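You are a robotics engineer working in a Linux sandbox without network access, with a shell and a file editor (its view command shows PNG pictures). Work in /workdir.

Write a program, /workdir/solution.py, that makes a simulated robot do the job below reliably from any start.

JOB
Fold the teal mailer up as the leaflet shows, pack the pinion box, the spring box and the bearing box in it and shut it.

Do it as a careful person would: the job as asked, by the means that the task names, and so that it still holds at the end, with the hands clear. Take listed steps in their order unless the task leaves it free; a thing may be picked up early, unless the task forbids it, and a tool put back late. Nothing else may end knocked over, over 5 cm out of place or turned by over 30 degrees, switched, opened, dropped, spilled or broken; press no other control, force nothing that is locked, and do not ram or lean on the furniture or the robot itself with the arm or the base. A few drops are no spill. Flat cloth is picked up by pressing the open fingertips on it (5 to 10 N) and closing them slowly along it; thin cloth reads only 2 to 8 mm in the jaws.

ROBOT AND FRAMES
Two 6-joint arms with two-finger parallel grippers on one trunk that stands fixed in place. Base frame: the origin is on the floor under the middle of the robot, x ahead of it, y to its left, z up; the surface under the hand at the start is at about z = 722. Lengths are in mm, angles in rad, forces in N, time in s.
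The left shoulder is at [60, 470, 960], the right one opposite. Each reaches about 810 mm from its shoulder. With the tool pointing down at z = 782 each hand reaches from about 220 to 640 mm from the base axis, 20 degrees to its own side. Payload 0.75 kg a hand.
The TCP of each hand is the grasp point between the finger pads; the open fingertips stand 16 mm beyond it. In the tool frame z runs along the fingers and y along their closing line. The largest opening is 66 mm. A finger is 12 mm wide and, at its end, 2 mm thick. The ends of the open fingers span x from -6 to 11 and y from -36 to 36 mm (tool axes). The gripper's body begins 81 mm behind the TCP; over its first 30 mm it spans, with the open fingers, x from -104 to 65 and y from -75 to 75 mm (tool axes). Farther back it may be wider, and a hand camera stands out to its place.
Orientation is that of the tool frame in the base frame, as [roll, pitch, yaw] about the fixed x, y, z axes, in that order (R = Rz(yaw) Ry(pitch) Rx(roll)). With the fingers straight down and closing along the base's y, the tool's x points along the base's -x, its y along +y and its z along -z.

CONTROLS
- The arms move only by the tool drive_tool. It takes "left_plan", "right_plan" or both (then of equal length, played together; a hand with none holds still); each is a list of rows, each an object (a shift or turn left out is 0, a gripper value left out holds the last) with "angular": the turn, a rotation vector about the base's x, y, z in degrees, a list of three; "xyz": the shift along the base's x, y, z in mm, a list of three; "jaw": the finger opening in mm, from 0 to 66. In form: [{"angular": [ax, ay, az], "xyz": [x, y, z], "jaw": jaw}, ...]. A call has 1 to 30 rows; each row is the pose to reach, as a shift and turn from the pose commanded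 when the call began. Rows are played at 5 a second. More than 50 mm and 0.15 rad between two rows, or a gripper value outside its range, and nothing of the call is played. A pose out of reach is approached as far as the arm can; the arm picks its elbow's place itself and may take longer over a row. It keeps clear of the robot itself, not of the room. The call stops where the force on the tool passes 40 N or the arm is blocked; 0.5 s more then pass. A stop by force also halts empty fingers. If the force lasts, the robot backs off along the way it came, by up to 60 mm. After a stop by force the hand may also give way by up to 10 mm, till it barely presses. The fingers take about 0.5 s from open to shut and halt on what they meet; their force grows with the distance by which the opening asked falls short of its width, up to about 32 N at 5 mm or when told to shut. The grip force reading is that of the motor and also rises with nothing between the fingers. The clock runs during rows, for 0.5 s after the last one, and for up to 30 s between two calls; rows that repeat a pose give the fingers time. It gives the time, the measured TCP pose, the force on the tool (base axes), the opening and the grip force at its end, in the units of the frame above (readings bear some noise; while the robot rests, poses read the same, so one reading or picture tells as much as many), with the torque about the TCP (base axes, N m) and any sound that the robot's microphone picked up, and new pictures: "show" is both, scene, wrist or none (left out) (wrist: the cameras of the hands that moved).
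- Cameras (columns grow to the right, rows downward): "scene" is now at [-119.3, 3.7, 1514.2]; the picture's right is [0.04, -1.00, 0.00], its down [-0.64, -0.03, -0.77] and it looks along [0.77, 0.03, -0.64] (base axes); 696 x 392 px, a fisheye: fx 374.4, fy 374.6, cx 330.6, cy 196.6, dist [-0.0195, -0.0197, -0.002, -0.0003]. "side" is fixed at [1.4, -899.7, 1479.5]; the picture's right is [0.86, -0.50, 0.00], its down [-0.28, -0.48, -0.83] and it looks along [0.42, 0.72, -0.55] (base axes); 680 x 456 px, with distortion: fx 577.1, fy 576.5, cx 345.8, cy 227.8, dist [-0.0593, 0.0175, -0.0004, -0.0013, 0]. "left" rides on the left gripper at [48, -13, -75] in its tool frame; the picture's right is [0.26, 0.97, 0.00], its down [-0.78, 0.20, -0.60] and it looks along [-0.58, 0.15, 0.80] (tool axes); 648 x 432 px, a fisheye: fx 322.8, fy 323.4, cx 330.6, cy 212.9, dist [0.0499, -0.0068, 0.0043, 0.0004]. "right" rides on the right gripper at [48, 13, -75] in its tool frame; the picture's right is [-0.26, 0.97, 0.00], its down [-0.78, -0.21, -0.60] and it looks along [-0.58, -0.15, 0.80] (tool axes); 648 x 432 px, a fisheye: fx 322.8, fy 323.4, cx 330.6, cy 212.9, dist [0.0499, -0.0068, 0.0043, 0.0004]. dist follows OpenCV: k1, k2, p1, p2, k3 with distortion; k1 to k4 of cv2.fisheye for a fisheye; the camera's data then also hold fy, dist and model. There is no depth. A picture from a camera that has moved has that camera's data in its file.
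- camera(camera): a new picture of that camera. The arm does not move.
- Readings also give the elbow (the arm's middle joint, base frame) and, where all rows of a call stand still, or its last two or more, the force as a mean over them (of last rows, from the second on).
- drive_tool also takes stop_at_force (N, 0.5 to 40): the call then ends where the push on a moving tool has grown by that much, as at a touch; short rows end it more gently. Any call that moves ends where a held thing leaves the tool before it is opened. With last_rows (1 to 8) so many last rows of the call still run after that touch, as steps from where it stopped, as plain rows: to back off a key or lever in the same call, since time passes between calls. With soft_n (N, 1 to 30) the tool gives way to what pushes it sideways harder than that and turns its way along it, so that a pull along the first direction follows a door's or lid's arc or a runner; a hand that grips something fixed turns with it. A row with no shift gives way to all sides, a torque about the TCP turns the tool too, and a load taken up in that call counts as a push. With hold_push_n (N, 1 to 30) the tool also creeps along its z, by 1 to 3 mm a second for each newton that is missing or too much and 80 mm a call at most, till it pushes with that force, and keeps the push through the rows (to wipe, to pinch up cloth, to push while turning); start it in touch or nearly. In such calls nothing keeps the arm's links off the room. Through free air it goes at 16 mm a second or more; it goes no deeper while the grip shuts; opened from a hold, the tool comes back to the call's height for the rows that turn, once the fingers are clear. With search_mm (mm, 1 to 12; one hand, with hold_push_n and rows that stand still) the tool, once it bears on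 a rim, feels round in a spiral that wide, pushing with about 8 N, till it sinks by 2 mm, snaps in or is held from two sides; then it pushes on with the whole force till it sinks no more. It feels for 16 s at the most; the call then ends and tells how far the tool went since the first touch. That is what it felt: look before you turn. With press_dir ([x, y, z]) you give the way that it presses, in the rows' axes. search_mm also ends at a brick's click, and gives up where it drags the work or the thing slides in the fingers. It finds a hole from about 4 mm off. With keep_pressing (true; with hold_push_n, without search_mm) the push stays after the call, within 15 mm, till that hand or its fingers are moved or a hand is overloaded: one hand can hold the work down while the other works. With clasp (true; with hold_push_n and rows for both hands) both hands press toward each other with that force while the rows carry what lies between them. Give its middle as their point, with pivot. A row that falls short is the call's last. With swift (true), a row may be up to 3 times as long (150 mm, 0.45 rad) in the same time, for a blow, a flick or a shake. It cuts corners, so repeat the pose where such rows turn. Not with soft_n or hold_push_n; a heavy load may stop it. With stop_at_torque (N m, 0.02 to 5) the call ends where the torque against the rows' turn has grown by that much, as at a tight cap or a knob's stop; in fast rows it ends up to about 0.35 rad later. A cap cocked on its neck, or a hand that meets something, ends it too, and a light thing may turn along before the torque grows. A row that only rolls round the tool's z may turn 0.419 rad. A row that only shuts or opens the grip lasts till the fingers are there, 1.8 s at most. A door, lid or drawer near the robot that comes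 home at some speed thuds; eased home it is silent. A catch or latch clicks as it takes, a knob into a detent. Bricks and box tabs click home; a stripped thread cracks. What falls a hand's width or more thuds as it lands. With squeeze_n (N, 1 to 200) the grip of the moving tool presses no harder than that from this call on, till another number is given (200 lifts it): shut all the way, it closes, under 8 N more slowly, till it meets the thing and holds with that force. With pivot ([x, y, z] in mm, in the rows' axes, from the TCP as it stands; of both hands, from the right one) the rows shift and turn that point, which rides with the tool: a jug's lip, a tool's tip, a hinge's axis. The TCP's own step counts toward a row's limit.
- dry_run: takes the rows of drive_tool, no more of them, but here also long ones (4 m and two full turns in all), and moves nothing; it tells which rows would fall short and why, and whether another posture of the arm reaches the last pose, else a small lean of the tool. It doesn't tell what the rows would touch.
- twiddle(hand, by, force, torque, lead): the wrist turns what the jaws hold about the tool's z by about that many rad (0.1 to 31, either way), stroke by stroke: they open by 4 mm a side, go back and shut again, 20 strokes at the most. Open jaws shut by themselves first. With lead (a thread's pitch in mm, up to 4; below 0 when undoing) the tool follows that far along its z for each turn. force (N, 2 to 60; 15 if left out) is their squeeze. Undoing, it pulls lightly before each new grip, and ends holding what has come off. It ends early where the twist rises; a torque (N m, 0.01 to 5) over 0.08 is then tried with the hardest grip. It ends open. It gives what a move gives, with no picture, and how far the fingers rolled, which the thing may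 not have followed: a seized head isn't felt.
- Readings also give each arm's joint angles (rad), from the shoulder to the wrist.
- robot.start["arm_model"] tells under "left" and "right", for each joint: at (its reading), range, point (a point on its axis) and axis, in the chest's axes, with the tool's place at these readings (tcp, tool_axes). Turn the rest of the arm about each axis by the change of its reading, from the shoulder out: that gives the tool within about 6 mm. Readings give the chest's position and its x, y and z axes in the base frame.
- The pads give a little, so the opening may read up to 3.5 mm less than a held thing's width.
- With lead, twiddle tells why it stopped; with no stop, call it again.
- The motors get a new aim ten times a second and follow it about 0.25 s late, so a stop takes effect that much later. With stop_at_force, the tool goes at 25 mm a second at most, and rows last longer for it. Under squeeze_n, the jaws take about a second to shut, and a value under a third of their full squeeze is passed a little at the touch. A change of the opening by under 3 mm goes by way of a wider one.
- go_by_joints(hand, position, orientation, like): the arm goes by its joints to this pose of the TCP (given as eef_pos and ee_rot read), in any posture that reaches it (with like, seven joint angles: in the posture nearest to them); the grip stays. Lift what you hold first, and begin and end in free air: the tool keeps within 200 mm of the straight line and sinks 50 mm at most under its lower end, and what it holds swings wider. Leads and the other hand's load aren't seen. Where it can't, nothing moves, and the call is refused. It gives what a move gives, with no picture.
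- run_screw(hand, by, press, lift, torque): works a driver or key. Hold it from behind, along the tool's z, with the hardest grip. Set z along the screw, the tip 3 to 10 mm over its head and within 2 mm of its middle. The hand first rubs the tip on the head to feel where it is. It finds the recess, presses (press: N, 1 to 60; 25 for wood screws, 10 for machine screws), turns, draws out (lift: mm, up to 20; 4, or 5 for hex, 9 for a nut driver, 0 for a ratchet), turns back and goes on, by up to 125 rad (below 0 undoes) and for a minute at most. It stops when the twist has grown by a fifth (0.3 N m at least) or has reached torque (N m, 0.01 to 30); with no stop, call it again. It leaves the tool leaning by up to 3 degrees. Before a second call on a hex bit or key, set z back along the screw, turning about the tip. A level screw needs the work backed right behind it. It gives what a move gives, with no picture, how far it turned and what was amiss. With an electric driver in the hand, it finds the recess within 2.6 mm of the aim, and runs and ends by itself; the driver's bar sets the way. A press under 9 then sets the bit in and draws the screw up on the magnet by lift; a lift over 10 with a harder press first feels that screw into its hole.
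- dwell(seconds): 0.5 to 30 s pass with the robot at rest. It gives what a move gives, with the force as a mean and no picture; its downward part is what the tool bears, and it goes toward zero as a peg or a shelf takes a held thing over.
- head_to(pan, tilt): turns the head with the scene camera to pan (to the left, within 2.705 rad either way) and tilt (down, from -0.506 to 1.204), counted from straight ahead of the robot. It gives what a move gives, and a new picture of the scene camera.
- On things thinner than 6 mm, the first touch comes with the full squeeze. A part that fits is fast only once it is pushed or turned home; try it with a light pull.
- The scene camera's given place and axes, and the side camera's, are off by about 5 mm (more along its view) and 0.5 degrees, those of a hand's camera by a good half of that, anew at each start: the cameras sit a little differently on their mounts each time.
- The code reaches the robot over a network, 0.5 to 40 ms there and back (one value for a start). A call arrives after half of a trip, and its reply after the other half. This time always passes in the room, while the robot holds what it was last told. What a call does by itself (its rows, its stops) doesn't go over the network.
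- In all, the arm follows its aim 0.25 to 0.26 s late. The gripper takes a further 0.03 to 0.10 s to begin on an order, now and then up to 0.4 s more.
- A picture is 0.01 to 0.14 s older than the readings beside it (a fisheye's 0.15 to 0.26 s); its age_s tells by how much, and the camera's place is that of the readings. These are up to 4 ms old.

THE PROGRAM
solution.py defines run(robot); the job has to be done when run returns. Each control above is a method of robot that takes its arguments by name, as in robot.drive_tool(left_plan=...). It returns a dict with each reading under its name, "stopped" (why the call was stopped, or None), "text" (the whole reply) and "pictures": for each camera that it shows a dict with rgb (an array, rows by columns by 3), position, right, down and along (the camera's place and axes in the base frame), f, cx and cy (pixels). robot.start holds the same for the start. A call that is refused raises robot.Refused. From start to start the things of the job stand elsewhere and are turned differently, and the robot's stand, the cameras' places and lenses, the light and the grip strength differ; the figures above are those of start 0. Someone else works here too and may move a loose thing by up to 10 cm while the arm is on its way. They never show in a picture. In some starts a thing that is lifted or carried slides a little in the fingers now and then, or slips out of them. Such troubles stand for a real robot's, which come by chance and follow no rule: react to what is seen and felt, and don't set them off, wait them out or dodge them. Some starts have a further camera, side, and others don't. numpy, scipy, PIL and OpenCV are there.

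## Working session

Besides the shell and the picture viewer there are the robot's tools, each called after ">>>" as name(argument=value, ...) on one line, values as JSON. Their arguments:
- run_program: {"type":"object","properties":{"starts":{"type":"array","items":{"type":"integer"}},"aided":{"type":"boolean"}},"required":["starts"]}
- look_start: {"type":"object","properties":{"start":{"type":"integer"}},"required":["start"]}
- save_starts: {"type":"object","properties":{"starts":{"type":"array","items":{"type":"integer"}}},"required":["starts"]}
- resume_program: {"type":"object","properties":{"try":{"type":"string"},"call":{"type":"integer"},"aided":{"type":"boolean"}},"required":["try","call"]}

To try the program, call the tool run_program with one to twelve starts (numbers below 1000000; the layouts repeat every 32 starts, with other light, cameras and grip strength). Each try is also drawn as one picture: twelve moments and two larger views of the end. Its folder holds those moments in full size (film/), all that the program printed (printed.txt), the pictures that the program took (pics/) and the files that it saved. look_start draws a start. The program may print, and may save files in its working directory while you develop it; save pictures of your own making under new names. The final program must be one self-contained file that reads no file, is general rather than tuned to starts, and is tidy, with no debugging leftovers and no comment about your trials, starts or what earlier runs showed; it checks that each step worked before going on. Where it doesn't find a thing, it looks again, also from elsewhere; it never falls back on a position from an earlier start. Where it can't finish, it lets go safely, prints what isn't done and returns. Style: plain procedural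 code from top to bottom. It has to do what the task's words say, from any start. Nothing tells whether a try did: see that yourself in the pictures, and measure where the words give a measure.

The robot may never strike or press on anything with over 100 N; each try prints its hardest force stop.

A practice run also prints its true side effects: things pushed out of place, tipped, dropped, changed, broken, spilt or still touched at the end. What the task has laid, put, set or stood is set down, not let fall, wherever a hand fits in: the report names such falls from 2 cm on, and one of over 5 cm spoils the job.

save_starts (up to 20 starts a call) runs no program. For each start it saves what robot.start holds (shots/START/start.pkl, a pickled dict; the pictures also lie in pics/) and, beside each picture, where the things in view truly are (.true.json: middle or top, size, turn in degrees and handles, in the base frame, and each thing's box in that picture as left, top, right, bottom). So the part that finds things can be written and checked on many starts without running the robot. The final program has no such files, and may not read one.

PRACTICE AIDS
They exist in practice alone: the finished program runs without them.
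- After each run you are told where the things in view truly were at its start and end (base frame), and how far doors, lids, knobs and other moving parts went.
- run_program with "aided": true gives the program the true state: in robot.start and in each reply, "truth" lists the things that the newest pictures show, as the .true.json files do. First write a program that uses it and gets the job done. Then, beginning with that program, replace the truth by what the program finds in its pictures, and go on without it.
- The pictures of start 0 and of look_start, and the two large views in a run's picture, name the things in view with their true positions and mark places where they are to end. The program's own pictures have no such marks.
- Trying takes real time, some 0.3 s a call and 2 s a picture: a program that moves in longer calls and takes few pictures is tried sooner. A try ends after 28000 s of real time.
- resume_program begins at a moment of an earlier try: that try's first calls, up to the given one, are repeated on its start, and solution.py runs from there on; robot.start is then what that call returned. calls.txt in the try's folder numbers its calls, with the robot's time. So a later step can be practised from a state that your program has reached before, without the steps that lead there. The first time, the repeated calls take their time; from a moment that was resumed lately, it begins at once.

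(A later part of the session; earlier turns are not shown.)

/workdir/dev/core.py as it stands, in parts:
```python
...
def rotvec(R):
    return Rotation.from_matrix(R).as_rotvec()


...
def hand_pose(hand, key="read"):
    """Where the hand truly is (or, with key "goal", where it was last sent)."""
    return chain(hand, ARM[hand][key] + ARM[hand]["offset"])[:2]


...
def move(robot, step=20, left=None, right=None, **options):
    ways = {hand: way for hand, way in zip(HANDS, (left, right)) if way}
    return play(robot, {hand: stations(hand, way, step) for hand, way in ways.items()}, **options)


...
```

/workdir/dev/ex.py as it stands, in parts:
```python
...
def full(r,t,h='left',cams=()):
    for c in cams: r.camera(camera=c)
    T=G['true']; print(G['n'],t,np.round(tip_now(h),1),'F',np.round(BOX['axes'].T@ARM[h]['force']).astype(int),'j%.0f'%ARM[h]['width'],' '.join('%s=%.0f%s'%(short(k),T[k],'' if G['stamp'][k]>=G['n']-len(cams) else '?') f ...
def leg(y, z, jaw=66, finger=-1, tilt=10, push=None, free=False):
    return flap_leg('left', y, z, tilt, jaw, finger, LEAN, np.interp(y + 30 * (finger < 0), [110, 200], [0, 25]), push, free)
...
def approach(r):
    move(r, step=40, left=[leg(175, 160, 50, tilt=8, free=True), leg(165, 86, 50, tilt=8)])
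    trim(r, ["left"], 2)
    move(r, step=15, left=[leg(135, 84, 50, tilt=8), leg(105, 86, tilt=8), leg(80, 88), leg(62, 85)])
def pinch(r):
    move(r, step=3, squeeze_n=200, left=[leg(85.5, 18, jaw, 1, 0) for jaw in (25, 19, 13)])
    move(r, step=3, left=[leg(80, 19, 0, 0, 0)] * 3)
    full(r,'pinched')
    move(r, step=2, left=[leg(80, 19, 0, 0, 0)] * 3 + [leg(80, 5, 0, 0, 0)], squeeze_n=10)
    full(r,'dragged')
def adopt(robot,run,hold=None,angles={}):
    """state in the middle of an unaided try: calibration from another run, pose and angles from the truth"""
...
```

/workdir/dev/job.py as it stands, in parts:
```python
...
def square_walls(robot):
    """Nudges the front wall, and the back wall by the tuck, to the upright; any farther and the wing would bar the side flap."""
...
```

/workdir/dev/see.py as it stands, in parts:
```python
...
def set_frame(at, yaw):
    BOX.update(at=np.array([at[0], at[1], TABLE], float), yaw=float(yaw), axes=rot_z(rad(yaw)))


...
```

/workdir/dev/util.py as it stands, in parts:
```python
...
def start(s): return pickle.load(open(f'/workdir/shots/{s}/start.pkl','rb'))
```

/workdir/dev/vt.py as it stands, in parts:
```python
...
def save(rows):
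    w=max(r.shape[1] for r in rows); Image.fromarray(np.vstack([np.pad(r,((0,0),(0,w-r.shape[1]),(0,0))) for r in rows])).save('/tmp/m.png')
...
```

>>> resume_program(try="087_start111", call=296, aided=true)

```text
start 111: the program crashed; ended at 487 s after 7 calls; force stops 0; side effects: mailer left side is still touched; mailer left inner is still touched; picture: runs/092_start111/film.png
truly, at the start (base frame, mm): teal mailer middle [332.0, 115.0, 723.0], turned -97.0 degrees; pinion box middle [371.0, -190.0, 734.0], turned -85.0 degrees; teal mailer inside top [336.0, 115.0, 725.0], turned -97.0 degrees; spring box middle [451.0, -183.0, 734.0], turned -85.0 degrees; bearing box middle [529.0, -176.0, 734.0], turned -85.0 degrees; order tray middle [451.0, -183.0, 728.0], turned -85.0 degrees; teal mailer back wall middle [414.0, 106.0, 723.0], turned to -0.0 degrees (shut 90.0, open 0.0); teal mailer front wall middle [251.0, 125.0, 723.0], turned to 0.0 degrees (shut 90.0, open 0.0); green club t-shirt middle [367.0, -394.0, 748.0], its own corners (two of the hem, then the upper outer ends) [[473.0, -445.0, 724.0], [379.0, -350.0, 724.0], [376.0, -381.0, 728.0], [411.0, -483.0, 723.0]], the middle of its top edge [301.0, -378.0, 726.0], 22% lying open; teal mailer right outer wall middle [319.0, 2.0, 723.0], turned to -0.0 degrees (shut 90.0, open 0.0); teal mailer left outer wall middle [346.0, 228.0, 723.0], turned to -0.0 degrees (shut 90.0, open 0.0); teal mailer right back ear middle [400.0, 4.0, 723.0], turned to 0.0 degrees (shut 90.0, open 0.0); teal mailer right front ear middle [240.0, 23.0, 723.0], turned to -0.0 degrees (shut 90.0, open 0.0); teal mailer left back ear middle [424.0, 207.0, 723.0], turned to 0.0 degrees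 (shut 90.0, open 0.0); teal mailer left front ear middle [264.0, 226.0, 723.0], turned to -0.0 degrees (shut 90.0, open 0.0); teal mailer right wall top middle [315.0, -32.0, 723.0], turned to -0.0 degrees (shut 90.0, open 0.0)
truly, at the end (base frame, mm): teal mailer middle [399.0, 81.0, 723.0], turned -89.0 degrees; pinion box middle [371.0, -190.0, 734.0], turned -85.0 degrees; teal mailer inside top [403.0, 81.0, 725.0], turned -89.0 degrees; spring box middle [451.0, -183.0, 734.0], turned -85.0 degrees; bearing box middle [529.0, -176.0, 734.0], turned -85.0 degrees; teal mailer left front ear middle [368.0, 160.0, 753.0], turned to 89.7 degrees (shut 90.0, open 0.0); teal mailer left outer wall middle [397.0, 164.0, 754.0], turned to 90.3 degrees (shut 90.0, open 0.0); teal mailer left inner wall middle [398.0, 158.0, 757.0], turned to 111.5 degrees (shut 90.0, open 0.0); teal mailer left wall top middle [397.0, 160.0, 786.0], turned to 68.5 degrees (shut 90.0, open 0.0); teal mailer left back ear middle [426.0, 161.0, 752.0], turned to 89.7 degrees (shut 90.0, open 0.0); teal mailer right outer wall middle [401.0, -33.0, 724.0], turned to 0.5 degrees (shut 90.0, open 0.0); teal mailer back wall middle [450.0, 82.0, 754.0], turned to 91.0 degrees (shut 90.0, open 0.0); teal mailer front wall middle [347.0, 80.0, 754.0], turned to 89.3 degrees (shut 90.0, open 0.0); teal mailer right back ear middle [463.0, -17.0, 753.0], turned to -31.4 degrees (shut 90.0, open 0.0); teal mailer right front ear middle [337.0, -19.0, 752.0], turned to -32.9 degrees (shut 90.0, open 0.0); teal mailer right wall top middle [402.0, -67.0, 724.0], turned to 0.0 degrees (shut 90.0, open 0.0)
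truly, parts that move: teal mailer back wall turns from 90 (shut) to 0 (open) degrees: -0 at the start, -0 to 91.3 on the way, 91 at the end; teal mailer front wall turns from 90 (shut) to 0 (open) degrees: 0 at the start, 0 to 89.4 on the way, 89.3 at the end; teal mailer right outer wall turns from 90 (shut) to 0 (open) degrees: -0 at the start, -0 to 0.5 on the way, 0.5 at the end; teal mailer left outer wall turns from 90 (shut) to 0 (open) degrees: -0 at the start, -0 to 90.3 on the way, 90.3 at the end; teal mailer right back ear turns from 90 (shut) to 0 (open) degrees: 0 at the start, -31.4 to 0 on the way, -31.4 at the end; teal mailer right front ear turns from 90 (shut) to 0 (open) degrees: -0 at the start, -32.9 to -0 on the way, -32.9 at the end; teal mailer left back ear turns from 90 (shut) to 0 (open) degrees: 0 at the start, 0 to 89.7 on the way, 89.7 at the end; teal mailer left front ear turns from 90 (shut) to 0 (open) degrees: -0 at the start, -0 to 89.7 on the way, 89.7 at the end
3 down [-7.5 71.2 22.2] F [-3  6  8] j29 front=89 back=91 LFE=89 LBE=89? LO=88 LT=70 LI=81
   NOTE 4 stopped in row 5 (left hand): the held thing left the tool; the commanded pose is now the measured one
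6 pinched [-12.8  81.1  15.7] F [ 7 -8 -1] j8 front=89 back=91 LFE=90 LBE=89? LO=90 LT=68 LI=112
7 dragged [-10.8  78.   13.9] F [-9  9 22] j8 front=89 back=91 LFE=90 LBE=89? LO=90 LT=68 LI=112
[]
Traceback (most recent call last):
  File "solution.py", line 7, in run
    move(r, step=5, squeeze_n=200, left=[leg(86, 18, 22, 1, 0), leg(86.5, 40, 24, 1, 10), leg(87, 56, 23, 1, 30)])
    ~~~~^^^^^^^^^^^^^^^^^^^^^^^^^^^^^^^^^^^^^^^^^^^^^^^^^^^^^^^^^^^^^^^^^^^^^^^^^^^^^^^^^^^^^^^^^^^^^^^^^^^^^^^^^^
  File "/workdir/dev/core.py", line 207, in move
    return play(robot, {hand: stations(hand, way, step) for hand, way in ways.items()}, **options)
                              ~~~~~~~~^^^^^^^^^^^^^^^^^
  File "/workdir/dev/core.py", line 146, in stations
    q = q0 + (q1 - q0) * t if free else joints_for(hand, P0 + (P1 - P0) * t, rotmat(turn * t) @ R0, q)
                                        ~~~~~~~~~~^^^^^^^^^^^^^^^^^^^^^^^^^^^^^^^^^^^^^^^^^^^^^^^^^^^^
  File "/workdir/dev/core.py", line 126, in joints_for
    raise Trouble("the %s hand cannot reach %s" % (hand, np.round(P)))
core.Trouble: the left hand cannot reach [377. 167. 792.]
```

```bash
cd /workdir && cat > solution.py <<'EOF'
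import sys; sys.path.insert(0,'/workdir/dev')
from ex import *
def run(robot):
    r=adopt(robot,'088_start111/m0')
    full(r,'down')
    pinch(r); print(HEARD)
    move(r, step=5, squeeze_n=200, left=[leg(86, 18, 22, 1, 0), leg(86.5, 40, 24, 1, 6), leg(87, 57, 21, 1, 13)])
    full(r,'up',cams=('left',))
    for z,j,t in ((50,21,13),(44,21,10),(38,21,6),(32,22,3),(24,24,0)):
        move(r, step=4, left=[leg(87,z,j,1,t)])
        full(r,'z%d'%z,cams=('left',))
    pinch(r); print(HEARD)
    move(r, step=8, left=[leg(80, 24, 30, 0, 0)] * 2 + [leg(80, 80, 30, 0, 0)], squeeze_n=200)
    full(r,'released',cams=('left','scene'))
EOF
```

```text
(no output)
```

>>> resume_program(try="087_start111", call=296, aided=true)

```text
start 111: the program ran to its end; ended at 506 s after 25 calls; force stops 0; side effects: mailer is still touched; mailer left side is still touched; mailer left inner is still touched; picture: runs/093_start111/film.png
truly, at the start (base frame, mm): teal mailer middle [332.0, 115.0, 723.0], turned -97.0 degrees; pinion box middle [371.0, -190.0, 734.0], turned -85.0 degrees; teal mailer inside top [336.0, 115.0, 725.0], turned -97.0 degrees; spring box middle [451.0, -183.0, 734.0], turned -85.0 degrees; bearing box middle [529.0, -176.0, 734.0], turned -85.0 degrees; order tray middle [451.0, -183.0, 728.0], turned -85.0 degrees; teal mailer back wall middle [414.0, 106.0, 723.0], turned to -0.0 degrees (shut 90.0, open 0.0); teal mailer front wall middle [251.0, 125.0, 723.0], turned to 0.0 degrees (shut 90.0, open 0.0); green club t-shirt middle [367.0, -394.0, 748.0], its own corners (two of the hem, then the upper outer ends) [[473.0, -445.0, 724.0], [379.0, -350.0, 724.0], [376.0, -381.0, 728.0], [411.0, -483.0, 723.0]], the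 middle of its top edge [301.0, -378.0, 726.0], 22% lying open; teal mailer right outer wall middle [319.0, 2.0, 723.0], turned to -0.0 degrees (shut 90.0, open 0.0); teal mailer left outer wall middle [346.0, 228.0, 723.0], turned to -0.0 degrees (shut 90.0, open 0.0); teal mailer right back ear middle [400.0, 4.0, 723.0], turned to 0.0 degrees (shut 90.0, open 0.0); teal mailer right front ear middle [240.0, 23.0, 723.0], turned to -0.0 degrees (shut 90.0, open 0.0); teal mailer left back ear middle [424.0, 207.0, 723.0], turned to 0.0 degrees (shut 90.0, open 0.0); teal mailer left front ear middle [264.0, 226.0, 723.0], turned to -0.0 degrees (shut 90.0, open 0.0); teal mailer right wall top middle [315.0, -32.0, 723.0], turned to -0.0 degrees (shut 90.0, open 0.0)
truly, at the end (base frame, mm): teal mailer middle [399.0, 99.0, 732.0], turned -90.0 degrees; pinion box middle [371.0, -190.0, 734.0], turned -85.0 degrees; teal mailer inside top [403.0, 98.0, 733.0], turned -90.0 degrees; spring box middle [451.0, -183.0, 734.0], turned -85.0 degrees; bearing box middle [529.0, -176.0, 734.0], turned -85.0 degrees; teal mailer left wall top middle [399.0, 177.0, 804.0], turned to 42.3 degrees (shut 90.0, open 0.0); teal mailer left inner wall middle [399.0, 149.0, 792.0], turned to 73.6 degrees (shut 90.0, open 0.0); teal mailer left front ear middle [370.0, 176.0, 769.0], turned to 89.0 degrees (shut 90.0, open 0.0); teal mailer right outer wall middle [399.0, -15.0, 723.0], turned to 5.8 degrees (shut 90.0, open 0.0); teal mailer left outer wall middle [399.0, 181.0, 771.0], turned to 85.9 degrees (shut 90.0, open 0.0); teal mailer left back ear middle [428.0, 175.0, 769.0], turned to 89.2 degrees (shut 90.0, open 0.0); teal mailer right back ear middle [462.0, -3.0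, 751.0], turned to -31.4 degrees (shut 90.0, open 0.0); teal mailer right front ear middle [335.0, -3.0, 750.0], turned to -32.9 degrees (shut 90.0, open 0.0); teal mailer right wall top middle [399.0, -49.0, 724.0], turned to 0.2 degrees (shut 90.0, open 0.0); teal mailer back wall middle [450.0, 95.0, 762.0], turned to 90.5 degrees (shut 90.0, open 0.0); teal mailer left lid wing middle [454.0, 181.0, 852.0], turned to 0.2 degrees (shut 90.0, open 0.0)
truly, parts that move: teal mailer back wall turns from 90 (shut) to 0 (open) degrees: -0 at the start, -0 to 91.3 on the way, 90.5 at the end; teal mailer front wall turns from 90 (shut) to 0 (open) degrees: 0 at the start, 0 to 89.4 on the way, 88.4 at the end; teal mailer right outer wall turns from 90 (shut) to 0 (open) degrees: -0 at the start, -0 to 5.8 on the way, 5.8 at the end; teal mailer left outer wall turns from 90 (shut) to 0 (open) degrees: -0 at the start, -0 to 90.3 on the way, 85.9 at the end; teal mailer right back ear turns from 90 (shut) to 0 (open) degrees: 0 at the start, -31.4 to 0 on the way, -31.4 at the end; teal mailer right front ear turns from 90 (shut) to 0 (open) degrees: -0 at the start, -32.9 to -0 on the way, -32.9 at the end; teal mailer left back ear turns from 90 (shut) to 0 (open) degrees: 0 at the start, 0 to 89.4 on the way, 89.2 at the end; teal mailer left front ear turns from 90 (shut) to 0 (open) degrees: -0 at the start, -0 to 89.8 on the way, 89 at the end
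3 down [-7.5 71.2 22.2] F [-3  6  8] j29 front=89 back=91 LFE=89 LBE=89? LO=88 LT=70 LI=81
   NOTE 4 stopped in row 5 (left hand): the held thing left the tool; the commanded pose is now the measured one
6 pinched [-13.3  81.7  16.4] F [ 5 -6  0] j8 front=88 back=91 LFE=90 LBE=89? LO=90 LT=69 LI=111
7 dragged [-10.6  78.9  15.1] F [-7  9 23] j8 front=88 back=91 LFE=90 LBE=89? LO=90 LT=69 LI=111
[]
9 up [-14.2  79.9  56.3] F [ 6 -7 -7] j21 front=88 back=91 LFE=89 LBE=89? LO=88 LT=55 LI=97
11 z50 [-14.6  80.4  48.7] F [-1 -1  4] j21 front=88 back=91 LFE=89 LBE=89? LO=88 LT=55 LI=97
13 z44 [-13.1  80.2  44.2] F [-5  8  5] j21 front=88 back=91 LFE=89 LBE=89? LO=88 LT=56 LI=96
15 z38 [-12.   78.9  38.8] F [-6  8  5] j21 front=88 back=91 LFE=89 LBE=89? LO=88 LT=61 LI=96
17 z32 [-11.5  78.1  32.7] F [-5  7  4] j22 front=88 back=91 LFE=89 LBE=89? LO=88 LT=61 LI=98
19 z24 [-11.8  76.9  23.1] F [-3  5  3] j22 front=88 back=91 LFE=89 LBE=89? LO=89 LT=62 LI=102
21 pinched [-12.4  81.8  17.5] F [ 5 -7 -1] j8 front=88 back=91 LFE=90 LBE=89? LO=90 LT=68 LI=112
22 dragged [-9.3 79.7 16.1] F [-12  11  26] j8 front=88 back=91 LFE=90 LBE=89? LO=90 LT=69 LI=111
[]
25 released [-13.3  84.8  75.1] F [-1  1 -7] j30 front=88 back=90 LFE=89 LBE=89? LO=86 LT=42 LI=74
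```

```bash
cd /workdir
cat > solution.py <<'EOF'
import sys; sys.path.insert(0,'/workdir/dev')
from ex import *
def run(robot):
    r=adopt(robot,'088_start111/m0'); ARM['right']['push']=np.array([0,0,-20.])
    full(r,'start')
    job.say=lambda r,t,h: full(r,t,cams=('scene',))
    square_walls(r); print(BOX['angles'])
    full(r,'squared',cams=('left','scene'))
    approach(r); full(r,'upright',cams=('left',))
    move(r, step=8, left=[leg(54, 74), leg(51, 62), leg(87.5, 54, 33, 1)]); full(r,'die',cams=('left',))
    for l in (leg(87,48,32.5,1,7),leg(86.5, 42, 32, 1, 5), leg(86,35,31,1,2),leg(86, 29, 31, 1, 0), leg(86, 17, 31, 1, 0)):
        move(r, step=6, left=[l]); full(r,'down',cams=('left',))
EOF
```

```text
(no output)
```

>>> resume_program(try="087_start111", call=281, aided=true)

```text
start 111: the program ran to its end; ended at 482 s after 32 calls; force stops 0; side effects: mailer is still touched; mailer left side is still touched; mailer left inner is still touched; picture: runs/094_start111/film.png
truly, at the start (base frame, mm): teal mailer middle [332.0, 115.0, 723.0], turned -97.0 degrees; pinion box middle [371.0, -190.0, 734.0], turned -85.0 degrees; teal mailer inside top [336.0, 115.0, 725.0], turned -97.0 degrees; spring box middle [451.0, -183.0, 734.0], turned -85.0 degrees; bearing box middle [529.0, -176.0, 734.0], turned -85.0 degrees; order tray middle [451.0, -183.0, 728.0], turned -85.0 degrees; teal mailer back wall middle [414.0, 106.0, 723.0], turned to -0.0 degrees (shut 90.0, open 0.0); teal mailer front wall middle [251.0, 125.0, 723.0], turned to 0.0 degrees (shut 90.0, open 0.0); green club t-shirt middle [367.0, -394.0, 748.0], its own corners (two of the hem, then the upper outer ends) [[473.0, -445.0, 724.0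], [379.0, -350.0, 724.0], [376.0, -381.0, 728.0], [411.0, -483.0, 723.0]], the middle of its top edge [301.0, -378.0, 726.0], 22% lying open; teal mailer right outer wall middle [319.0, 2.0, 723.0], turned to -0.0 degrees (shut 90.0, open 0.0); teal mailer left outer wall middle [346.0, 228.0, 723.0], turned to -0.0 degrees (shut 90.0, open 0.0); teal mailer right back ear middle [400.0, 4.0, 723.0], turned to 0.0 degrees (shut 90.0, open 0.0); teal mailer right front ear middle [240.0, 23.0, 723.0], turned to -0.0 degrees (shut 90.0, open 0.0); teal mailer left back ear middle [424.0, 207.0, 723.0], turned to 0.0 degrees (shut 90.0, open 0.0); teal mailer left front ear middle [264.0, 226.0, 723.0], turned to -0.0 degrees (shut 90.0, open 0.0); teal mailer right wall top middle [315.0, -32.0, 723.0], turned to -0.0 degrees (shut 90.0, open 0.0)
truly, at the end (base frame, mm): teal mailer middle [399.0, 84.0, 723.0], turned -89.0 degrees; pinion box middle [371.0, -190.0, 734.0], turned -85.0 degrees; teal mailer inside top [403.0, 84.0, 725.0], turned -89.0 degrees; spring box middle [451.0, -183.0, 734.0], turned -85.0 degrees; bearing box middle [529.0, -176.0, 734.0], turned -85.0 degrees; teal mailer left inner wall middle [398.0, 147.0, 757.0], turned to 54.5 degrees (shut 90.0, open 0.0); teal mailer left front ear middle [368.0, 163.0, 753.0], turned to 89.7 degrees (shut 90.0, open 0.0); teal mailer left outer wall middle [397.0, 167.0, 754.0], turned to 90.2 degrees (shut 90.0, open 0.0); teal mailer left wall top middle [397.0, 163.0, 784.0], turned to 99.0 degrees (shut 90.0, open 0.0); teal mailer left back ear middle [426.0, 164.0, 752.0], turned to 89.7 degrees (shut 90.0, open 0.0); teal mailer right outer wall middle [400.0, -30.0, 724.0], turned to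 0.1 degrees (shut 90.0, open 0.0); teal mailer back wall middle [449.0, 84.0, 754.0], turned to 91.2 degrees (shut 90.0, open 0.0); teal mailer front wall middle [347.0, 83.0, 754.0], turned to 89.4 degrees (shut 90.0, open 0.0); teal mailer right back ear middle [463.0, -15.0, 753.0], turned to -31.4 degrees (shut 90.0, open 0.0); teal mailer right front ear middle [336.0, -16.0, 752.0], turned to -32.9 degrees (shut 90.0, open 0.0); teal mailer right wall top middle [401.0, -64.0, 724.0], turned to 0.0 degrees (shut 90.0, open 0.0)
truly, parts that move: teal mailer back wall turns from 90 (shut) to 0 (open) degrees: -0 at the start, -0.1 to 157.1 on the way, 91.2 at the end; teal mailer front wall turns from 90 (shut) to 0 (open) degrees: 0 at the start, 0 to 159 on the way, 89.4 at the end; teal mailer right outer wall turns from 90 (shut) to 0 (open) degrees: -0 at the start, -0 to 1.1 on the way, 0.1 at the end; teal mailer left outer wall turns from 90 (shut) to 0 (open) degrees: -0 at the start, -0.2 to 90.4 on the way, 90.2 at the end; teal mailer right back ear turns from 90 (shut) to 0 (open) degrees: 0 at the start, -64.7 to 0.7 on the way, -31.4 at the end; teal mailer right front ear turns from 90 (shut) to 0 (open) degrees: -0 at the start, -70.2 to 1.4 on the way, -32.9 at the end; teal mailer left back ear turns from 90 (shut) to 0 (open) degrees: 0 at the start, -60.9 to 149.8 on the way, 89.7 at the end; teal mailer left front ear turns from 90 (shut) to 0 (open) degrees: -0 at the start, -70.2 to 145 on the way, 89.7 at the end
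3 start [-43.4 205.8 246.4] F [-1  2 -5] j65 front=79 back=84 LFE=86 LBE=89
6 front squared [-52.9  17.1  48.1] F [-8  8  2] j0 front=92 back=84 LFE=88 LBE=89 LO=45 LT=26
9 back squared [ 60.8  19.6 206.5] F [ 12 -11   2] j0 front=90 back=93 LFE=88? LBE=89? LO=45? LT=26?
  14 look sl (395,85,1) s0.67 err [-0.4 -0.3 -0.1] front=86/90 back=91/92 | front=90 back=92 lid=-4 LFE=86 LBE=89 LO=45 LT=26 RFE=-33 RBE=-31 RW=-9
{'front': np.float64(86.04266294251768), 'back': np.float64(90.56914088859958), 'lid': np.float64(-2.2191583760246028), 'tuck': np.float64(1.438731606673862), 'left front ear': np.float64(82.7880656078416), 'left back ear': np.float64(85.20778351362544), 'left wing': np.float64(1.2135875819685833), 'left outer': np.float64(0.058748124222125955), 'left top': np.float64(0.0), 'left inner': np.float64(0.0), 'right front ear': np.float64(-29.92431036651854), 'right back ear': np.float64(-31.4), 'right wing': np.float64(-7.9692839811485525), 'right outer': np.float64(-0.758503586369274), 'right top': np.float64(-0.158434193778815), 'right inner': np.float64(-0.052979972283007847)}
16 squared [-42.2 205.8 250.9] F [ 8 -6  2] j66 front=90 back=92 LFE=86 LBE=89 LO=45? LT=26?
20 upright [-9.9 96.  80.2] F [-5  7  1] j66 front=89 back=91 LFE=89 LBE=89 LO=88 LT=34 LI=24
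22 die [-9.8 72.  60.3] F [-5  7  4] j33 front=89 back=91 LFE=89 LBE=89 LO=87 LT=67 LI=38
24 down [-9.5 70.1 54.7] F [-6  7  6] j33 front=89 back=91 LFE=89 LBE=89 LO=90 LT=72 LI=43
26 down [-9.2 69.8 46.3] F [-5  7  6] j33 front=89 back=91 LFE=90 LBE=90 LO=90 LT=87 LI=41
28 down [-8.6 69.8 39. ] F [-6  7  5] j31 front=89 back=91 LFE=90 LBE=90 LO=90 LT=99 LI=40
30 down [-8.8 69.6 32.4] F [-5  8  5] j31 front=89 back=91 LFE=90 LBE=90 LO=90 LT=99 LI=46
32 down [-8.5 69.3 19.8] F [-3  5  6] j31 front=89 back=91 LFE=90 LBE=90 LO=90 LT=99 LI=54
```

```bash
cd /workdir && cat >> dev/ex.py <<'EOF'
def shifted(dy,dz=0):
    set_frame(BOX['at'][:2]+BOX['axes'][:2,1]*dy,BOX['yaw']); BOX['at']=BOX['at']+[0,0,dz]
EOF
cat > solution.py <<'EOF'
import sys; sys.path.insert(0,'/workdir/dev')
from ex import *
def run(robot):
    r=adopt(robot,'088_start111/m0'); ARM['right']['push']=np.array([0,0,-20.])
    job.say=lambda r,t,h: None
    square_walls(r); shifted(2.5)
    approach(r); full(r,'upright',cams=('left',))
    move(r, step=8, left=[leg(54, 74), leg(51, 62), leg(87.5, 54, 33, 1)]); full(r,'die',cams=('left',))
    move(r, step=6, left=[leg(86.5, 42, 32, 1, 5), leg(86, 29, 31, 1, 0), leg(86, 17, 31, 1, 0)]); full(r,'down',cams=('left',))
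EOF
```

```text
(no output)
```

>>> resume_program(try="087_start111", call=281, aided=true)

```text
start 111: the program ran to its end; ended at 479 s after 20 calls; force stops 0; side effects: mailer is still touched; mailer left side is still touched; mailer left inner is still touched; picture: runs/095_start111/film.png
truly, at the start (base frame, mm): teal mailer middle [332.0, 115.0, 723.0], turned -97.0 degrees; pinion box middle [371.0, -190.0, 734.0], turned -85.0 degrees; teal mailer inside top [336.0, 115.0, 725.0], turned -97.0 degrees; spring box middle [451.0, -183.0, 734.0], turned -85.0 degrees; bearing box middle [529.0, -176.0, 734.0], turned -85.0 degrees; order tray middle [451.0, -183.0, 728.0], turned -85.0 degrees; teal mailer back wall middle [414.0, 106.0, 723.0], turned to -0.0 degrees (shut 90.0, open 0.0); teal mailer front wall middle [251.0, 125.0, 723.0], turned to 0.0 degrees (shut 90.0, open 0.0); green club t-shirt middle [367.0, -394.0, 748.0], its own corners (two of the hem, then the upper outer ends) [[473.0, -445.0, 724.0], [379.0, -350.0, 724.0], [376.0, -381.0, 728.0], [411.0, -483.0, 723.0]], the middle of its top edge [301.0, -378.0, 726.0], 22% lying open; teal mailer right outer wall middle [319.0, 2.0, 723.0], turned to -0.0 degrees (shut 90.0, open 0.0); teal mailer left outer wall middle [346.0, 228.0, 723.0], turned to -0.0 degrees (shut 90.0, open 0.0); teal mailer right back ear middle [400.0, 4.0, 723.0], turned to 0.0 degrees (shut 90.0, open 0.0); teal mailer right front ear middle [240.0, 23.0, 723.0], turned to -0.0 degrees (shut 90.0, open 0.0); teal mailer left back ear middle [424.0, 207.0, 723.0], turned to 0.0 degrees (shut 90.0, open 0.0); teal mailer left front ear middle [264.0, 226.0, 723.0],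 turned to -0.0 degrees (shut 90.0, open 0.0); teal mailer right wall top middle [315.0, -32.0, 723.0], turned to -0.0 degrees (shut 90.0, open 0.0)
truly, at the end (base frame, mm): teal mailer middle [398.0, 84.0, 723.0], turned -89.0 degrees; pinion box middle [371.0, -190.0, 734.0], turned -85.0 degrees; teal mailer inside top [402.0, 84.0, 725.0], turned -89.0 degrees; spring box middle [451.0, -183.0, 734.0], turned -85.0 degrees; bearing box middle [529.0, -176.0, 734.0], turned -85.0 degrees; teal mailer left inner wall middle [397.0, 148.0, 757.0], turned to 56.4 degrees (shut 90.0, open 0.0); teal mailer left front ear middle [368.0, 163.0, 753.0], turned to 89.4 degrees (shut 90.0, open 0.0); teal mailer left outer wall middle [397.0, 167.0, 754.0], turned to 89.5 degrees (shut 90.0, open 0.0); teal mailer left wall top middle [397.0, 164.0, 784.0], turned to 98.2 degrees (shut 90.0, open 0.0); teal mailer left back ear middle [426.0, 164.0, 752.0], turned to 89.4 degrees (shut 90.0, open 0.0); teal mailer right outer wall middle [400.0, -30.0, 724.0], turned to 0.1 degrees (shut 90.0, open 0.0); teal mailer back wall middle [449.0, 84.0, 754.0], turned to 91.1 degrees (shut 90.0, open 0.0); teal mailer front wall middle [347.0, 83.0, 754.0], turned to 89.4 degrees (shut 90.0, open 0.0); teal mailer right back ear middle [463.0, -15.0, 753.0], turned to -31.4 degrees (shut 90.0, open 0.0); teal mailer right front ear middle [336.0, -16.0, 752.0], turned to -32.9 degrees (shut 90.0, open 0.0); teal mailer right wall top middle [401.0, -64.0, 724.0], turned to 0.0 degrees (shut 90.0, open 0.0)
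truly, parts that move: teal mailer back wall turns from 90 (shut) to 0 (open) degrees: -0 at the start, -0 to 92.7 on the way, 91.1 at the end; teal mailer front wall turns from 90 (shut) to 0 (open) degrees: 0 at the start, 0 to 92.7 on the way, 89.4 at the end; teal mailer right outer wall turns from 90 (shut) to 0 (open) degrees: -0 at the start, -0 to 0.1 on the way, 0.1 at the end; teal mailer left outer wall turns from 90 (shut) to 0 (open) degrees: -0 at the start, -0 to 89.5 on the way, 89.5 at the end; teal mailer right back ear turns from 90 (shut) to 0 (open) degrees: 0 at the start, -31.4 to 0 on the way, -31.4 at the end; teal mailer right front ear turns from 90 (shut) to 0 (open) degrees: -0 at the start, -33 to -0 on the way, -32.9 at the end; teal mailer left back ear turns from 90 (shut) to 0 (open) degrees: 0 at the start, 0 to 89.4 on the way, 89.4 at the end; teal mailer left front ear turns from 90 (shut) to 0 (open) degrees: -0 at the start, -0 to 89.4 on the way, 89.4 at the end
  12 look sl (395,85,1) s0.67 err [-0.2 -0.4 -0.2] front=86/90 back=91/92 | front=90 back=92 lid=-4 LFE=86 LBE=89 LO=45 LT=26 RFE=-33 RBE=-31 RW=-9
16 upright [-10.7  96.4  80.3] F [-5  6  2] j66 front=89 back=91 LFE=89 LBE=89 LO=86 LT=35 LI=24
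18 die [-11.   72.3  60.3] F [-5  7  3] j33 front=89 back=91 LFE=89 LBE=89 LO=86 LT=68 LI=38
20 down [-9.1 67.8 20.4] F [-4  5  5] j30 front=89 back=91 LFE=89 LBE=89 LO=90 LT=98 LI=56
```

```bash
cd /workdir && tail -12 runs/095_start111/calls.txt; python3 - <<'EOF'
import re,glob
for d in sorted(glob.glob('/workdir/runs/086_start*')):
    L=open(d+'/log.txt').read().split('\n'); C={int(l.split()[0]):float(l.split()[1]) for l in open(d+'/calls.txt') if l[0].isdigit()}
    out=[]
    for l in L:
        m=re.match(r'\s+(\d+) (die|down) \[(.*?)\] F \[(.*?)\] j(\d+) (.*?)(box|$)',l)
        if m: n=int(m[1]); out.append('%s %.1f [%s] j%s %s'%(m[2],C[n]-C[n-1],' '.join(m[3].split()),m[5],m[6]))
    print(d[-8:],' | '.join(out[-4:]))
EOF
```

```text
290 465.9 s drive_tool
291 466.9 s dwell
292 466.9 s camera
293 467.1 s camera
294 471.8 s drive_tool
295 472.6 s drive_tool
296 474.7 s drive_tool
297 474.7 s camera
298 476.5 s drive_tool
299 476.5 s camera
300 479.2 s drive_tool
301 479.2 s camera
6_start0 die 1.7 [-12 73 56] j33 LT=85 LI=26  | down 0.9 [-12 70 17] j31 LT=98 LI=57  | die 1.7 [-14 -71 63] j34 RT=75 RI=25  | down 2.6 [-15 -68 22] j31 RFE=90 RO=89 RT=98 RI=55 
_start16 die 1.7 [-11 72 59] j33 LT=79 LI=27  | down 2.7 [-11 70 20] j31 LT=99 LI=54  | die 1.7 [-13 -70 58] j33 RT=80 RI=25  | down 2.6 [-13 -69 19] j30 RO=90 RT=98 RI=56 
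_start18 die 1.7 [-9 71 56] j34 LT=72 LI=36  | down 3.1 [-7 70 16] j32 LT=95 LI=60  | die 1.7 [-14 -70 57] j34 RT=79 RI=28  | down 2.8 [-15 -69 16] j30 RO=90 RT=98 RI=58 
_start20 die 1.7 [-9 71 58] j33 LT=69 LI=38  | down 2.9 [-9 69 18] j31 LT=99 LI=55  | die 1.8 [-14 -71 59] j33 RT=80 RI=24  | down 2.6 [-14 -68 20] j31 RFE=90 RO=89 RT=98 RI=55 
_start25 die 1.7 [-12 71 58] j33 LT=77 LI=30  | down 2.8 [-10 69 19] j35 LT=98 LI=54  | die 1.7 [-14 -71 59] j33 RT=81 RI=22  | down 2.6 [-15 -69 20] j31 RO=90 RT=99 RI=55 
_start26 die 1.8 [-12 72 59] j33 LT=76 LI=28  | down 2.1 [-12 68 21] j32 LO=90 LT=99 LI=53  | die 1.8 [-13 -73 60] j33 RT=81 RI=23  | down 2.1 [-14 -69 22] j31 RFE=90 RO=89 RT=98 RI=55 
_start27 die 1.8 [-8 69 59] j34 LT=67 LI=37  | down 2.1 [-8 70 20] j31 LT=90 LI=64  | die 1.7 [-14 -69 62] j33 RO=89 RT=72 RI=27  | down 2.8 [-17 -69 21] j34 LT=95 LI=85 RFE=90 RT=96 RI=56 
_start28 die 1.8 [-11 71 60] j33 LT=69 LI=36  | down 1.4 [-11 69 18] j31 LT=98 LI=57  | die 1.7 [-12 -70 58] j34 RT=82 RI=24  | down 2.2 [-14 -68 20] j31 RT=98 RI=56 
6_start3 die 1.7 [-9 75 59] j33 LT=83 LI=25  | down 2.7 [-8 70 22] j31 LO=90 LT=98 LI=55  | die 1.8 [-12 -69 60] j33 RT=75 RI=27  | down 2.7 [-14 -70 20] j28 RO=90 RT=99 RI=58 
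_start30 die 1.7 [-11 71 58] j33 LT=67 LI=39  | down 2.7 [-10 70 18] j31 LT=99 LI=55  | die 1.7 [-14 -72 57] j33 RT=84 RI=22  | down 2.7 [-14 -70 19] j31 RO=90 RT=98 RI=56 
6_start7 die 1.7 [-9 71 59] j34 LT=62 LI=43  | down 2.8 [-8 69 20] j34 LT=98 LI=52  | die 1.7 [-13 -72 58] j33 RT=83 RI=23  | down 2.2 [-13 -69 20] j31 RO=90 RT=98 RI=56 
6_start9 die 1.8 [-10 71 59] j34 LT=67 LI=36  | down 2.6 [-9 71 19] j30 LT=99 LI=55  | die 1.7 [-11 -71 59] j33 RT=82 RI=21  | down 2.2 [-13 -69 20] j31 RT=98 RI=55 
```

```bash
cd /workdir && ls runs/095_start111/pics runs/094_start111/pics | grep png | tr '\n' ' '; python3 - <<'EOF'
from PIL import Image
import glob
a=Image.open('/workdir/runs/087_start111/pics/319_left.png'); 
fs=sorted(glob.glob('/workdir/runs/095_start111/pics/*left.png')); b=Image.open(fs[1]); c=Image.open('/workdir/runs/087_start111/pics/310_left.png'); d=Image.open(fs[0])
box=(170,100,410,300)
W=Image.new('RGB',(1440,1200))
for i,im in enumerate((c,d,a,b)): W.paste(im.crop(box).resize((720,600),Image.LANCZOS),((i%2)*720,(i//2)*600))
W.save('/tmp/m.png'); print(fs)
EOF
```

```text
324_left.png 325_left.png 326_scene.png 327_right.png 330_scene.png 333_scene.png 337_scene.png 338_left.png 339_left.png 340_scene.png 344_left.png 346_left.png 348_left.png 350_left.png 352_left.png 354_left.png 356_left.png 325_left.png 326_left.png 327_scene.png 328_right.png 336_scene.png 337_left.png 341_left.png 343_left.png 345_left.png ['/workdir/runs/095_start111/pics/325_left.png', '/workdir/runs/095_start111/pics/326_left.png', '/workdir/runs/095_start111/pics/337_left.png', '/workdir/runs/095_start111/pics/341_left.png', '/workdir/runs/095_start111/pics/343_left.png', '/workdir/runs/095_start111/pics/345_left.png']
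```

View /tmp/m.png

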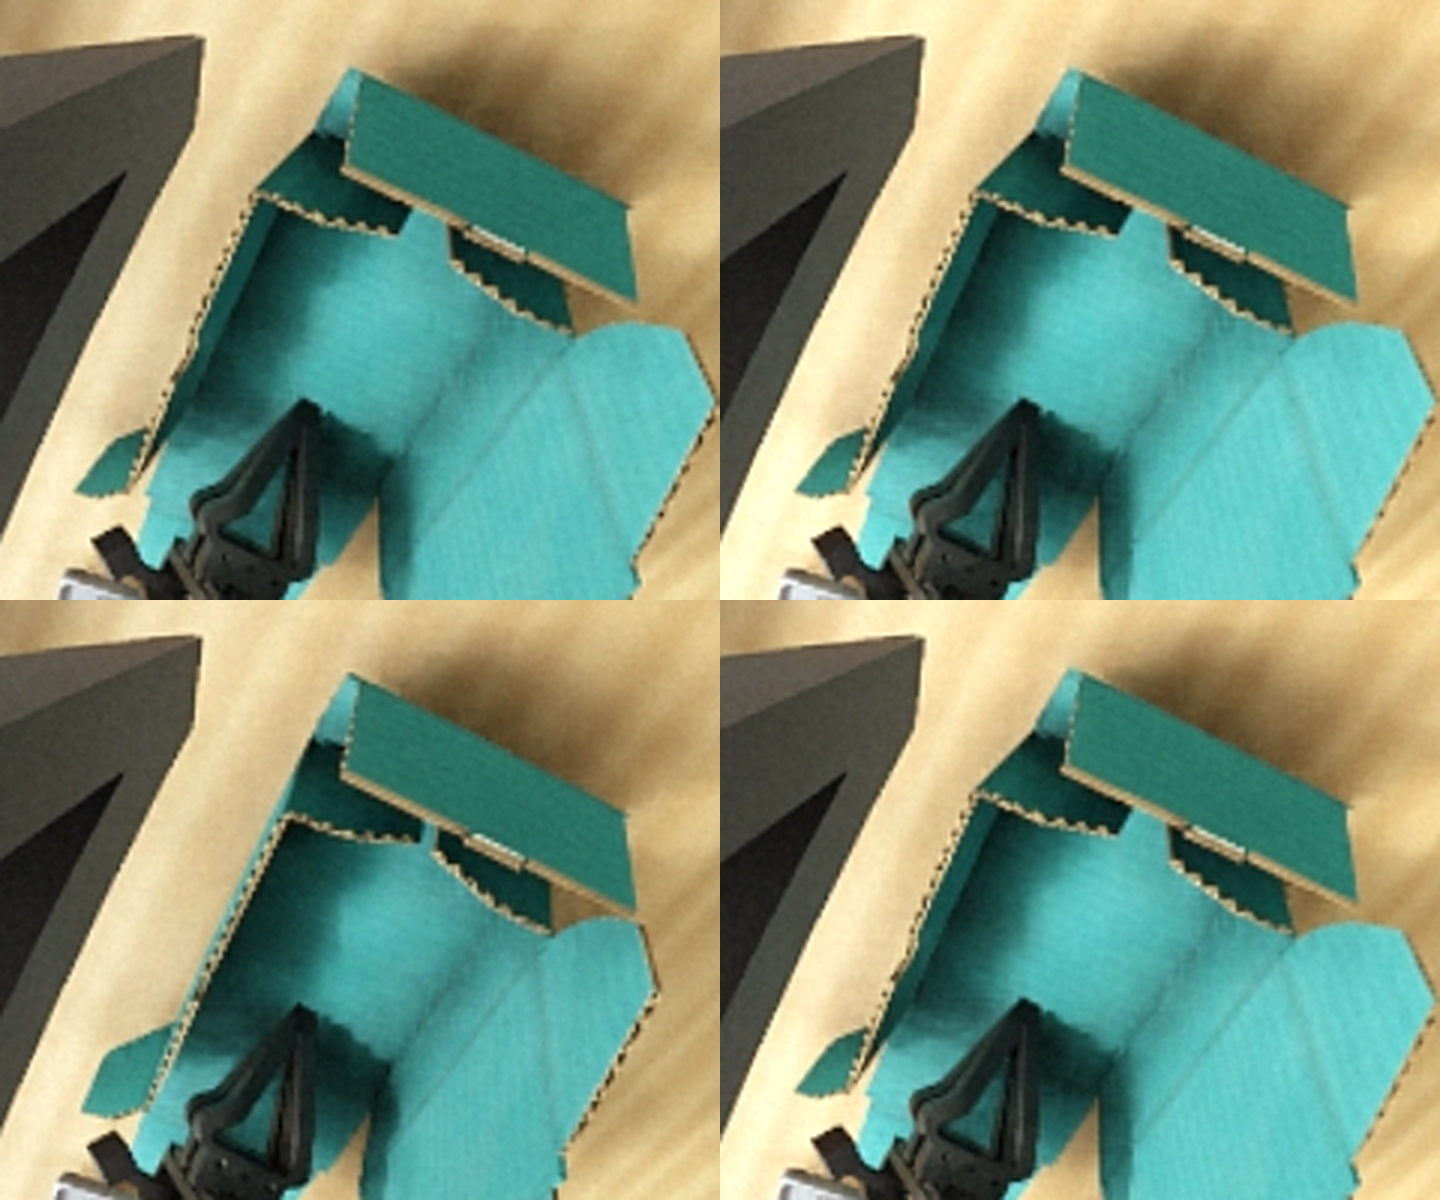

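```bash
cd /workdir && python3 - <<'EOF'
from PIL import Image
a=Image.open('/workdir/runs/087_start111/pics/319_left.png'); b=Image.open('/workdir/runs/095_start111/pics/337_left.png')
box=(170,100,410,300)
W=Image.new('RGB',(1200,500))
for i,im in enumerate((a,b)): W.paste(im.crop(box).resize((600,500),Image.LANCZOS),((i%2)*600,0))
W.save('/tmp/m.png')
EOF
```

```text
(no output)
```

View /tmp/m.png

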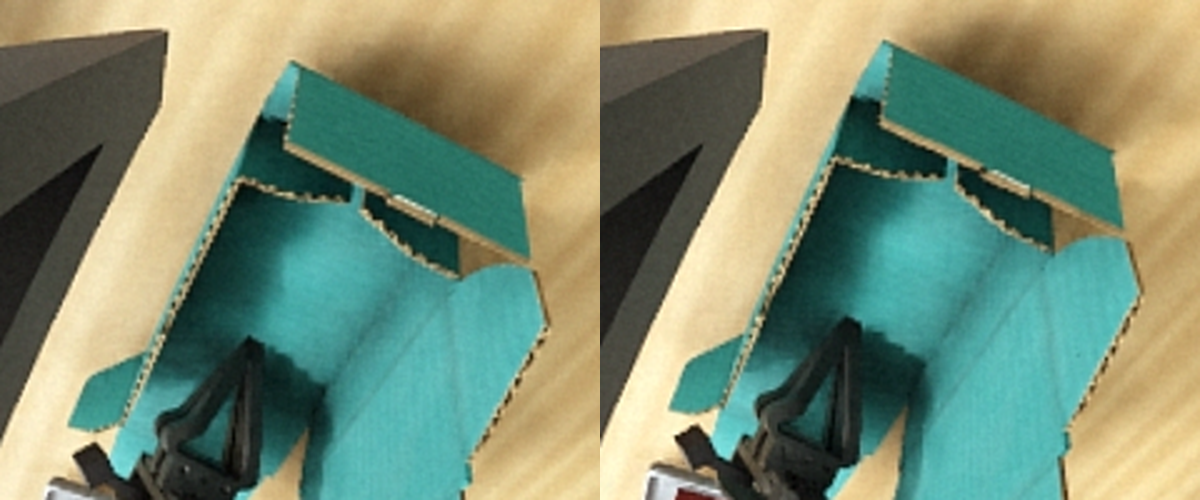

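```bash
cd /workdir && sed -i 's/shifted(2.5)/shifted(5)/' solution.py
```

```text
(no output)
```

>>> resume_program(try="087_start111", call=281, aided=true)

```text
start 111: the program ran to its end; ended at 479 s after 20 calls; force stops 0; side effects: mailer is still touched; mailer left inner is still touched; picture: runs/096_start111/film.png
truly, at the start (base frame, mm): teal mailer middle [332.0, 115.0, 723.0], turned -97.0 degrees; pinion box middle [371.0, -190.0, 734.0], turned -85.0 degrees; teal mailer inside top [336.0, 115.0, 725.0], turned -97.0 degrees; spring box middle [451.0, -183.0, 734.0], turned -85.0 degrees; bearing box middle [529.0, -176.0, 734.0], turned -85.0 degrees; order tray middle [451.0, -183.0, 728.0], turned -85.0 degrees; teal mailer back wall middle [414.0, 106.0, 723.0], turned to -0.0 degrees (shut 90.0, open 0.0); teal mailer front wall middle [251.0, 125.0, 723.0], turned to 0.0 degrees (shut 90.0, open 0.0); green club t-shirt middle [367.0, -394.0, 748.0], its own corners (two of the hem, then the upper outer ends) [[473.0, -445.0, 724.0], [379.0, -350.0, 724.0], [376.0, -381.0, 728.0], [411.0, -483.0, 723.0]], the middle of its top edge [301.0, -378.0, 726.0], 22% lying open; teal mailer right outer wall middle [319.0, 2.0, 723.0], turned to -0.0 degrees (shut 90.0, open 0.0); teal mailer left outer wall middle [346.0, 228.0, 723.0], turned to -0.0 degrees (shut 90.0, open 0.0); teal mailer right back ear middle [400.0, 4.0, 723.0], turned to 0.0 degrees (shut 90.0, open 0.0); teal mailer right front ear middle [240.0, 23.0, 723.0], turned to -0.0 degrees (shut 90.0, open 0.0); teal mailer left back ear middle [424.0, 207.0, 723.0], turned to 0.0 degrees (shut 90.0, open 0.0); teal mailer left front ear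 middle [264.0, 226.0, 723.0], turned to -0.0 degrees (shut 90.0, open 0.0); teal mailer right wall top middle [315.0, -32.0, 723.0], turned to -0.0 degrees (shut 90.0, open 0.0)
truly, at the end (base frame, mm): teal mailer middle [398.0, 84.0, 723.0], turned -89.0 degrees; pinion box middle [371.0, -190.0, 734.0], turned -85.0 degrees; teal mailer inside top [402.0, 84.0, 725.0], turned -89.0 degrees; spring box middle [451.0, -183.0, 734.0], turned -85.0 degrees; bearing box middle [529.0, -176.0, 734.0], turned -85.0 degrees; teal mailer left front ear middle [368.0, 163.0, 753.0], turned to 89.4 degrees (shut 90.0, open 0.0); teal mailer left inner wall middle [397.0, 149.0, 757.0], turned to 57.7 degrees (shut 90.0, open 0.0); teal mailer left outer wall middle [397.0, 167.0, 754.0], turned to 89.0 degrees (shut 90.0, open 0.0); teal mailer left wall top middle [397.0, 164.0, 784.0], turned to 98.1 degrees (shut 90.0, open 0.0); teal mailer left back ear middle [426.0, 164.0, 752.0], turned to 89.4 degrees (shut 90.0, open 0.0); teal mailer right outer wall middle [400.0, -30.0, 724.0], turned to 0.1 degrees (shut 90.0, open 0.0); teal mailer back wall middle [449.0, 84.0, 754.0], turned to 91.2 degrees (shut 90.0, open 0.0); teal mailer front wall middle [347.0, 83.0, 754.0], turned to 89.4 degrees (shut 90.0, open 0.0); teal mailer right back ear middle [463.0, -15.0, 753.0], turned to -31.4 degrees (shut 90.0, open 0.0); teal mailer right front ear middle [336.0, -16.0, 752.0], turned to -32.9 degrees (shut 90.0, open 0.0); teal mailer right wall top middle [401.0, -64.0, 724.0], turned to 0.0 degrees (shut 90.0, open 0.0)
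truly, parts that move: teal mailer back wall turns from 90 (shut) to 0 (open) degrees: -0 at the start, -0 to 92.7 on the way, 91.2 at the end; teal mailer front wall turns from 90 (shut) to 0 (open) degrees: 0 at the start, 0 to 92.7 on the way, 89.4 at the end; teal mailer right outer wall turns from 90 (shut) to 0 (open) degrees: -0 at the start, -0 to 0.1 on the way, 0.1 at the end; teal mailer left outer wall turns from 90 (shut) to 0 (open) degrees: -0 at the start, -0 to 89 on the way, 89 at the end; teal mailer right back ear turns from 90 (shut) to 0 (open) degrees: 0 at the start, -31.4 to 0 on the way, -31.4 at the end; teal mailer right front ear turns from 90 (shut) to 0 (open) degrees: -0 at the start, -33 to -0 on the way, -32.9 at the end; teal mailer left back ear turns from 90 (shut) to 0 (open) degrees: 0 at the start, 0 to 89.4 on the way, 89.4 at the end; teal mailer left front ear turns from 90 (shut) to 0 (open) degrees: -0 at the start, -0 to 89.4 on the way, 89.4 at the end
  12 look sl (396,85,1) s0.67 err [ 0.  -0.2 -0.2] front=86/90 back=91/92 | front=90 back=92 lid=-4 LFE=86 LBE=89 LO=45 LT=26 RFE=-33 RBE=-31 RW=-9
16 upright [-10.3  96.4  80.5] F [-6  7  2] j65 front=89 back=92 LFE=89 LBE=89 LO=84 LT=35 LI=25
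18 die [-10.3  72.9  60.2] F [-6  7  4] j33 front=89 back=91 LFE=89 LBE=89 LO=83 LT=71 LI=38
20 down [-10.8  66.5  20. ] F [-4  5  5] j31 front=89 back=91 LFE=89 LBE=89 LO=89 LT=98 LI=58
```

```bash
cd /workdir && cat > solution.py <<'EOF'
import sys; sys.path.insert(0,'/workdir/dev')
from ex import *
def run(robot):
    r=adopt(robot,'088_start111/m0'); ARM['right']['push']=np.array([0,0,-20.])
    full(r,'die',cams=('left',))
    P,R=hand_pose('left'); print(np.degrees(rotvec(R@leg(87.5,54,33,1)[1].T)), P-leg(87.5,54,33,1)[0], robot.start['text'][:1500].split('truth')[0])
    for l in (leg(87,48,32.5,1,7),leg(86.5, 42, 32, 1, 5), leg(86,35,31,1,2),leg(86, 29, 31, 1, 0), leg(86, 17, 31, 1, 0)):
        move(r, step=6, left=[l]); full(r,'down',cams=('left',))
EOF
```

```text
(no output)
```

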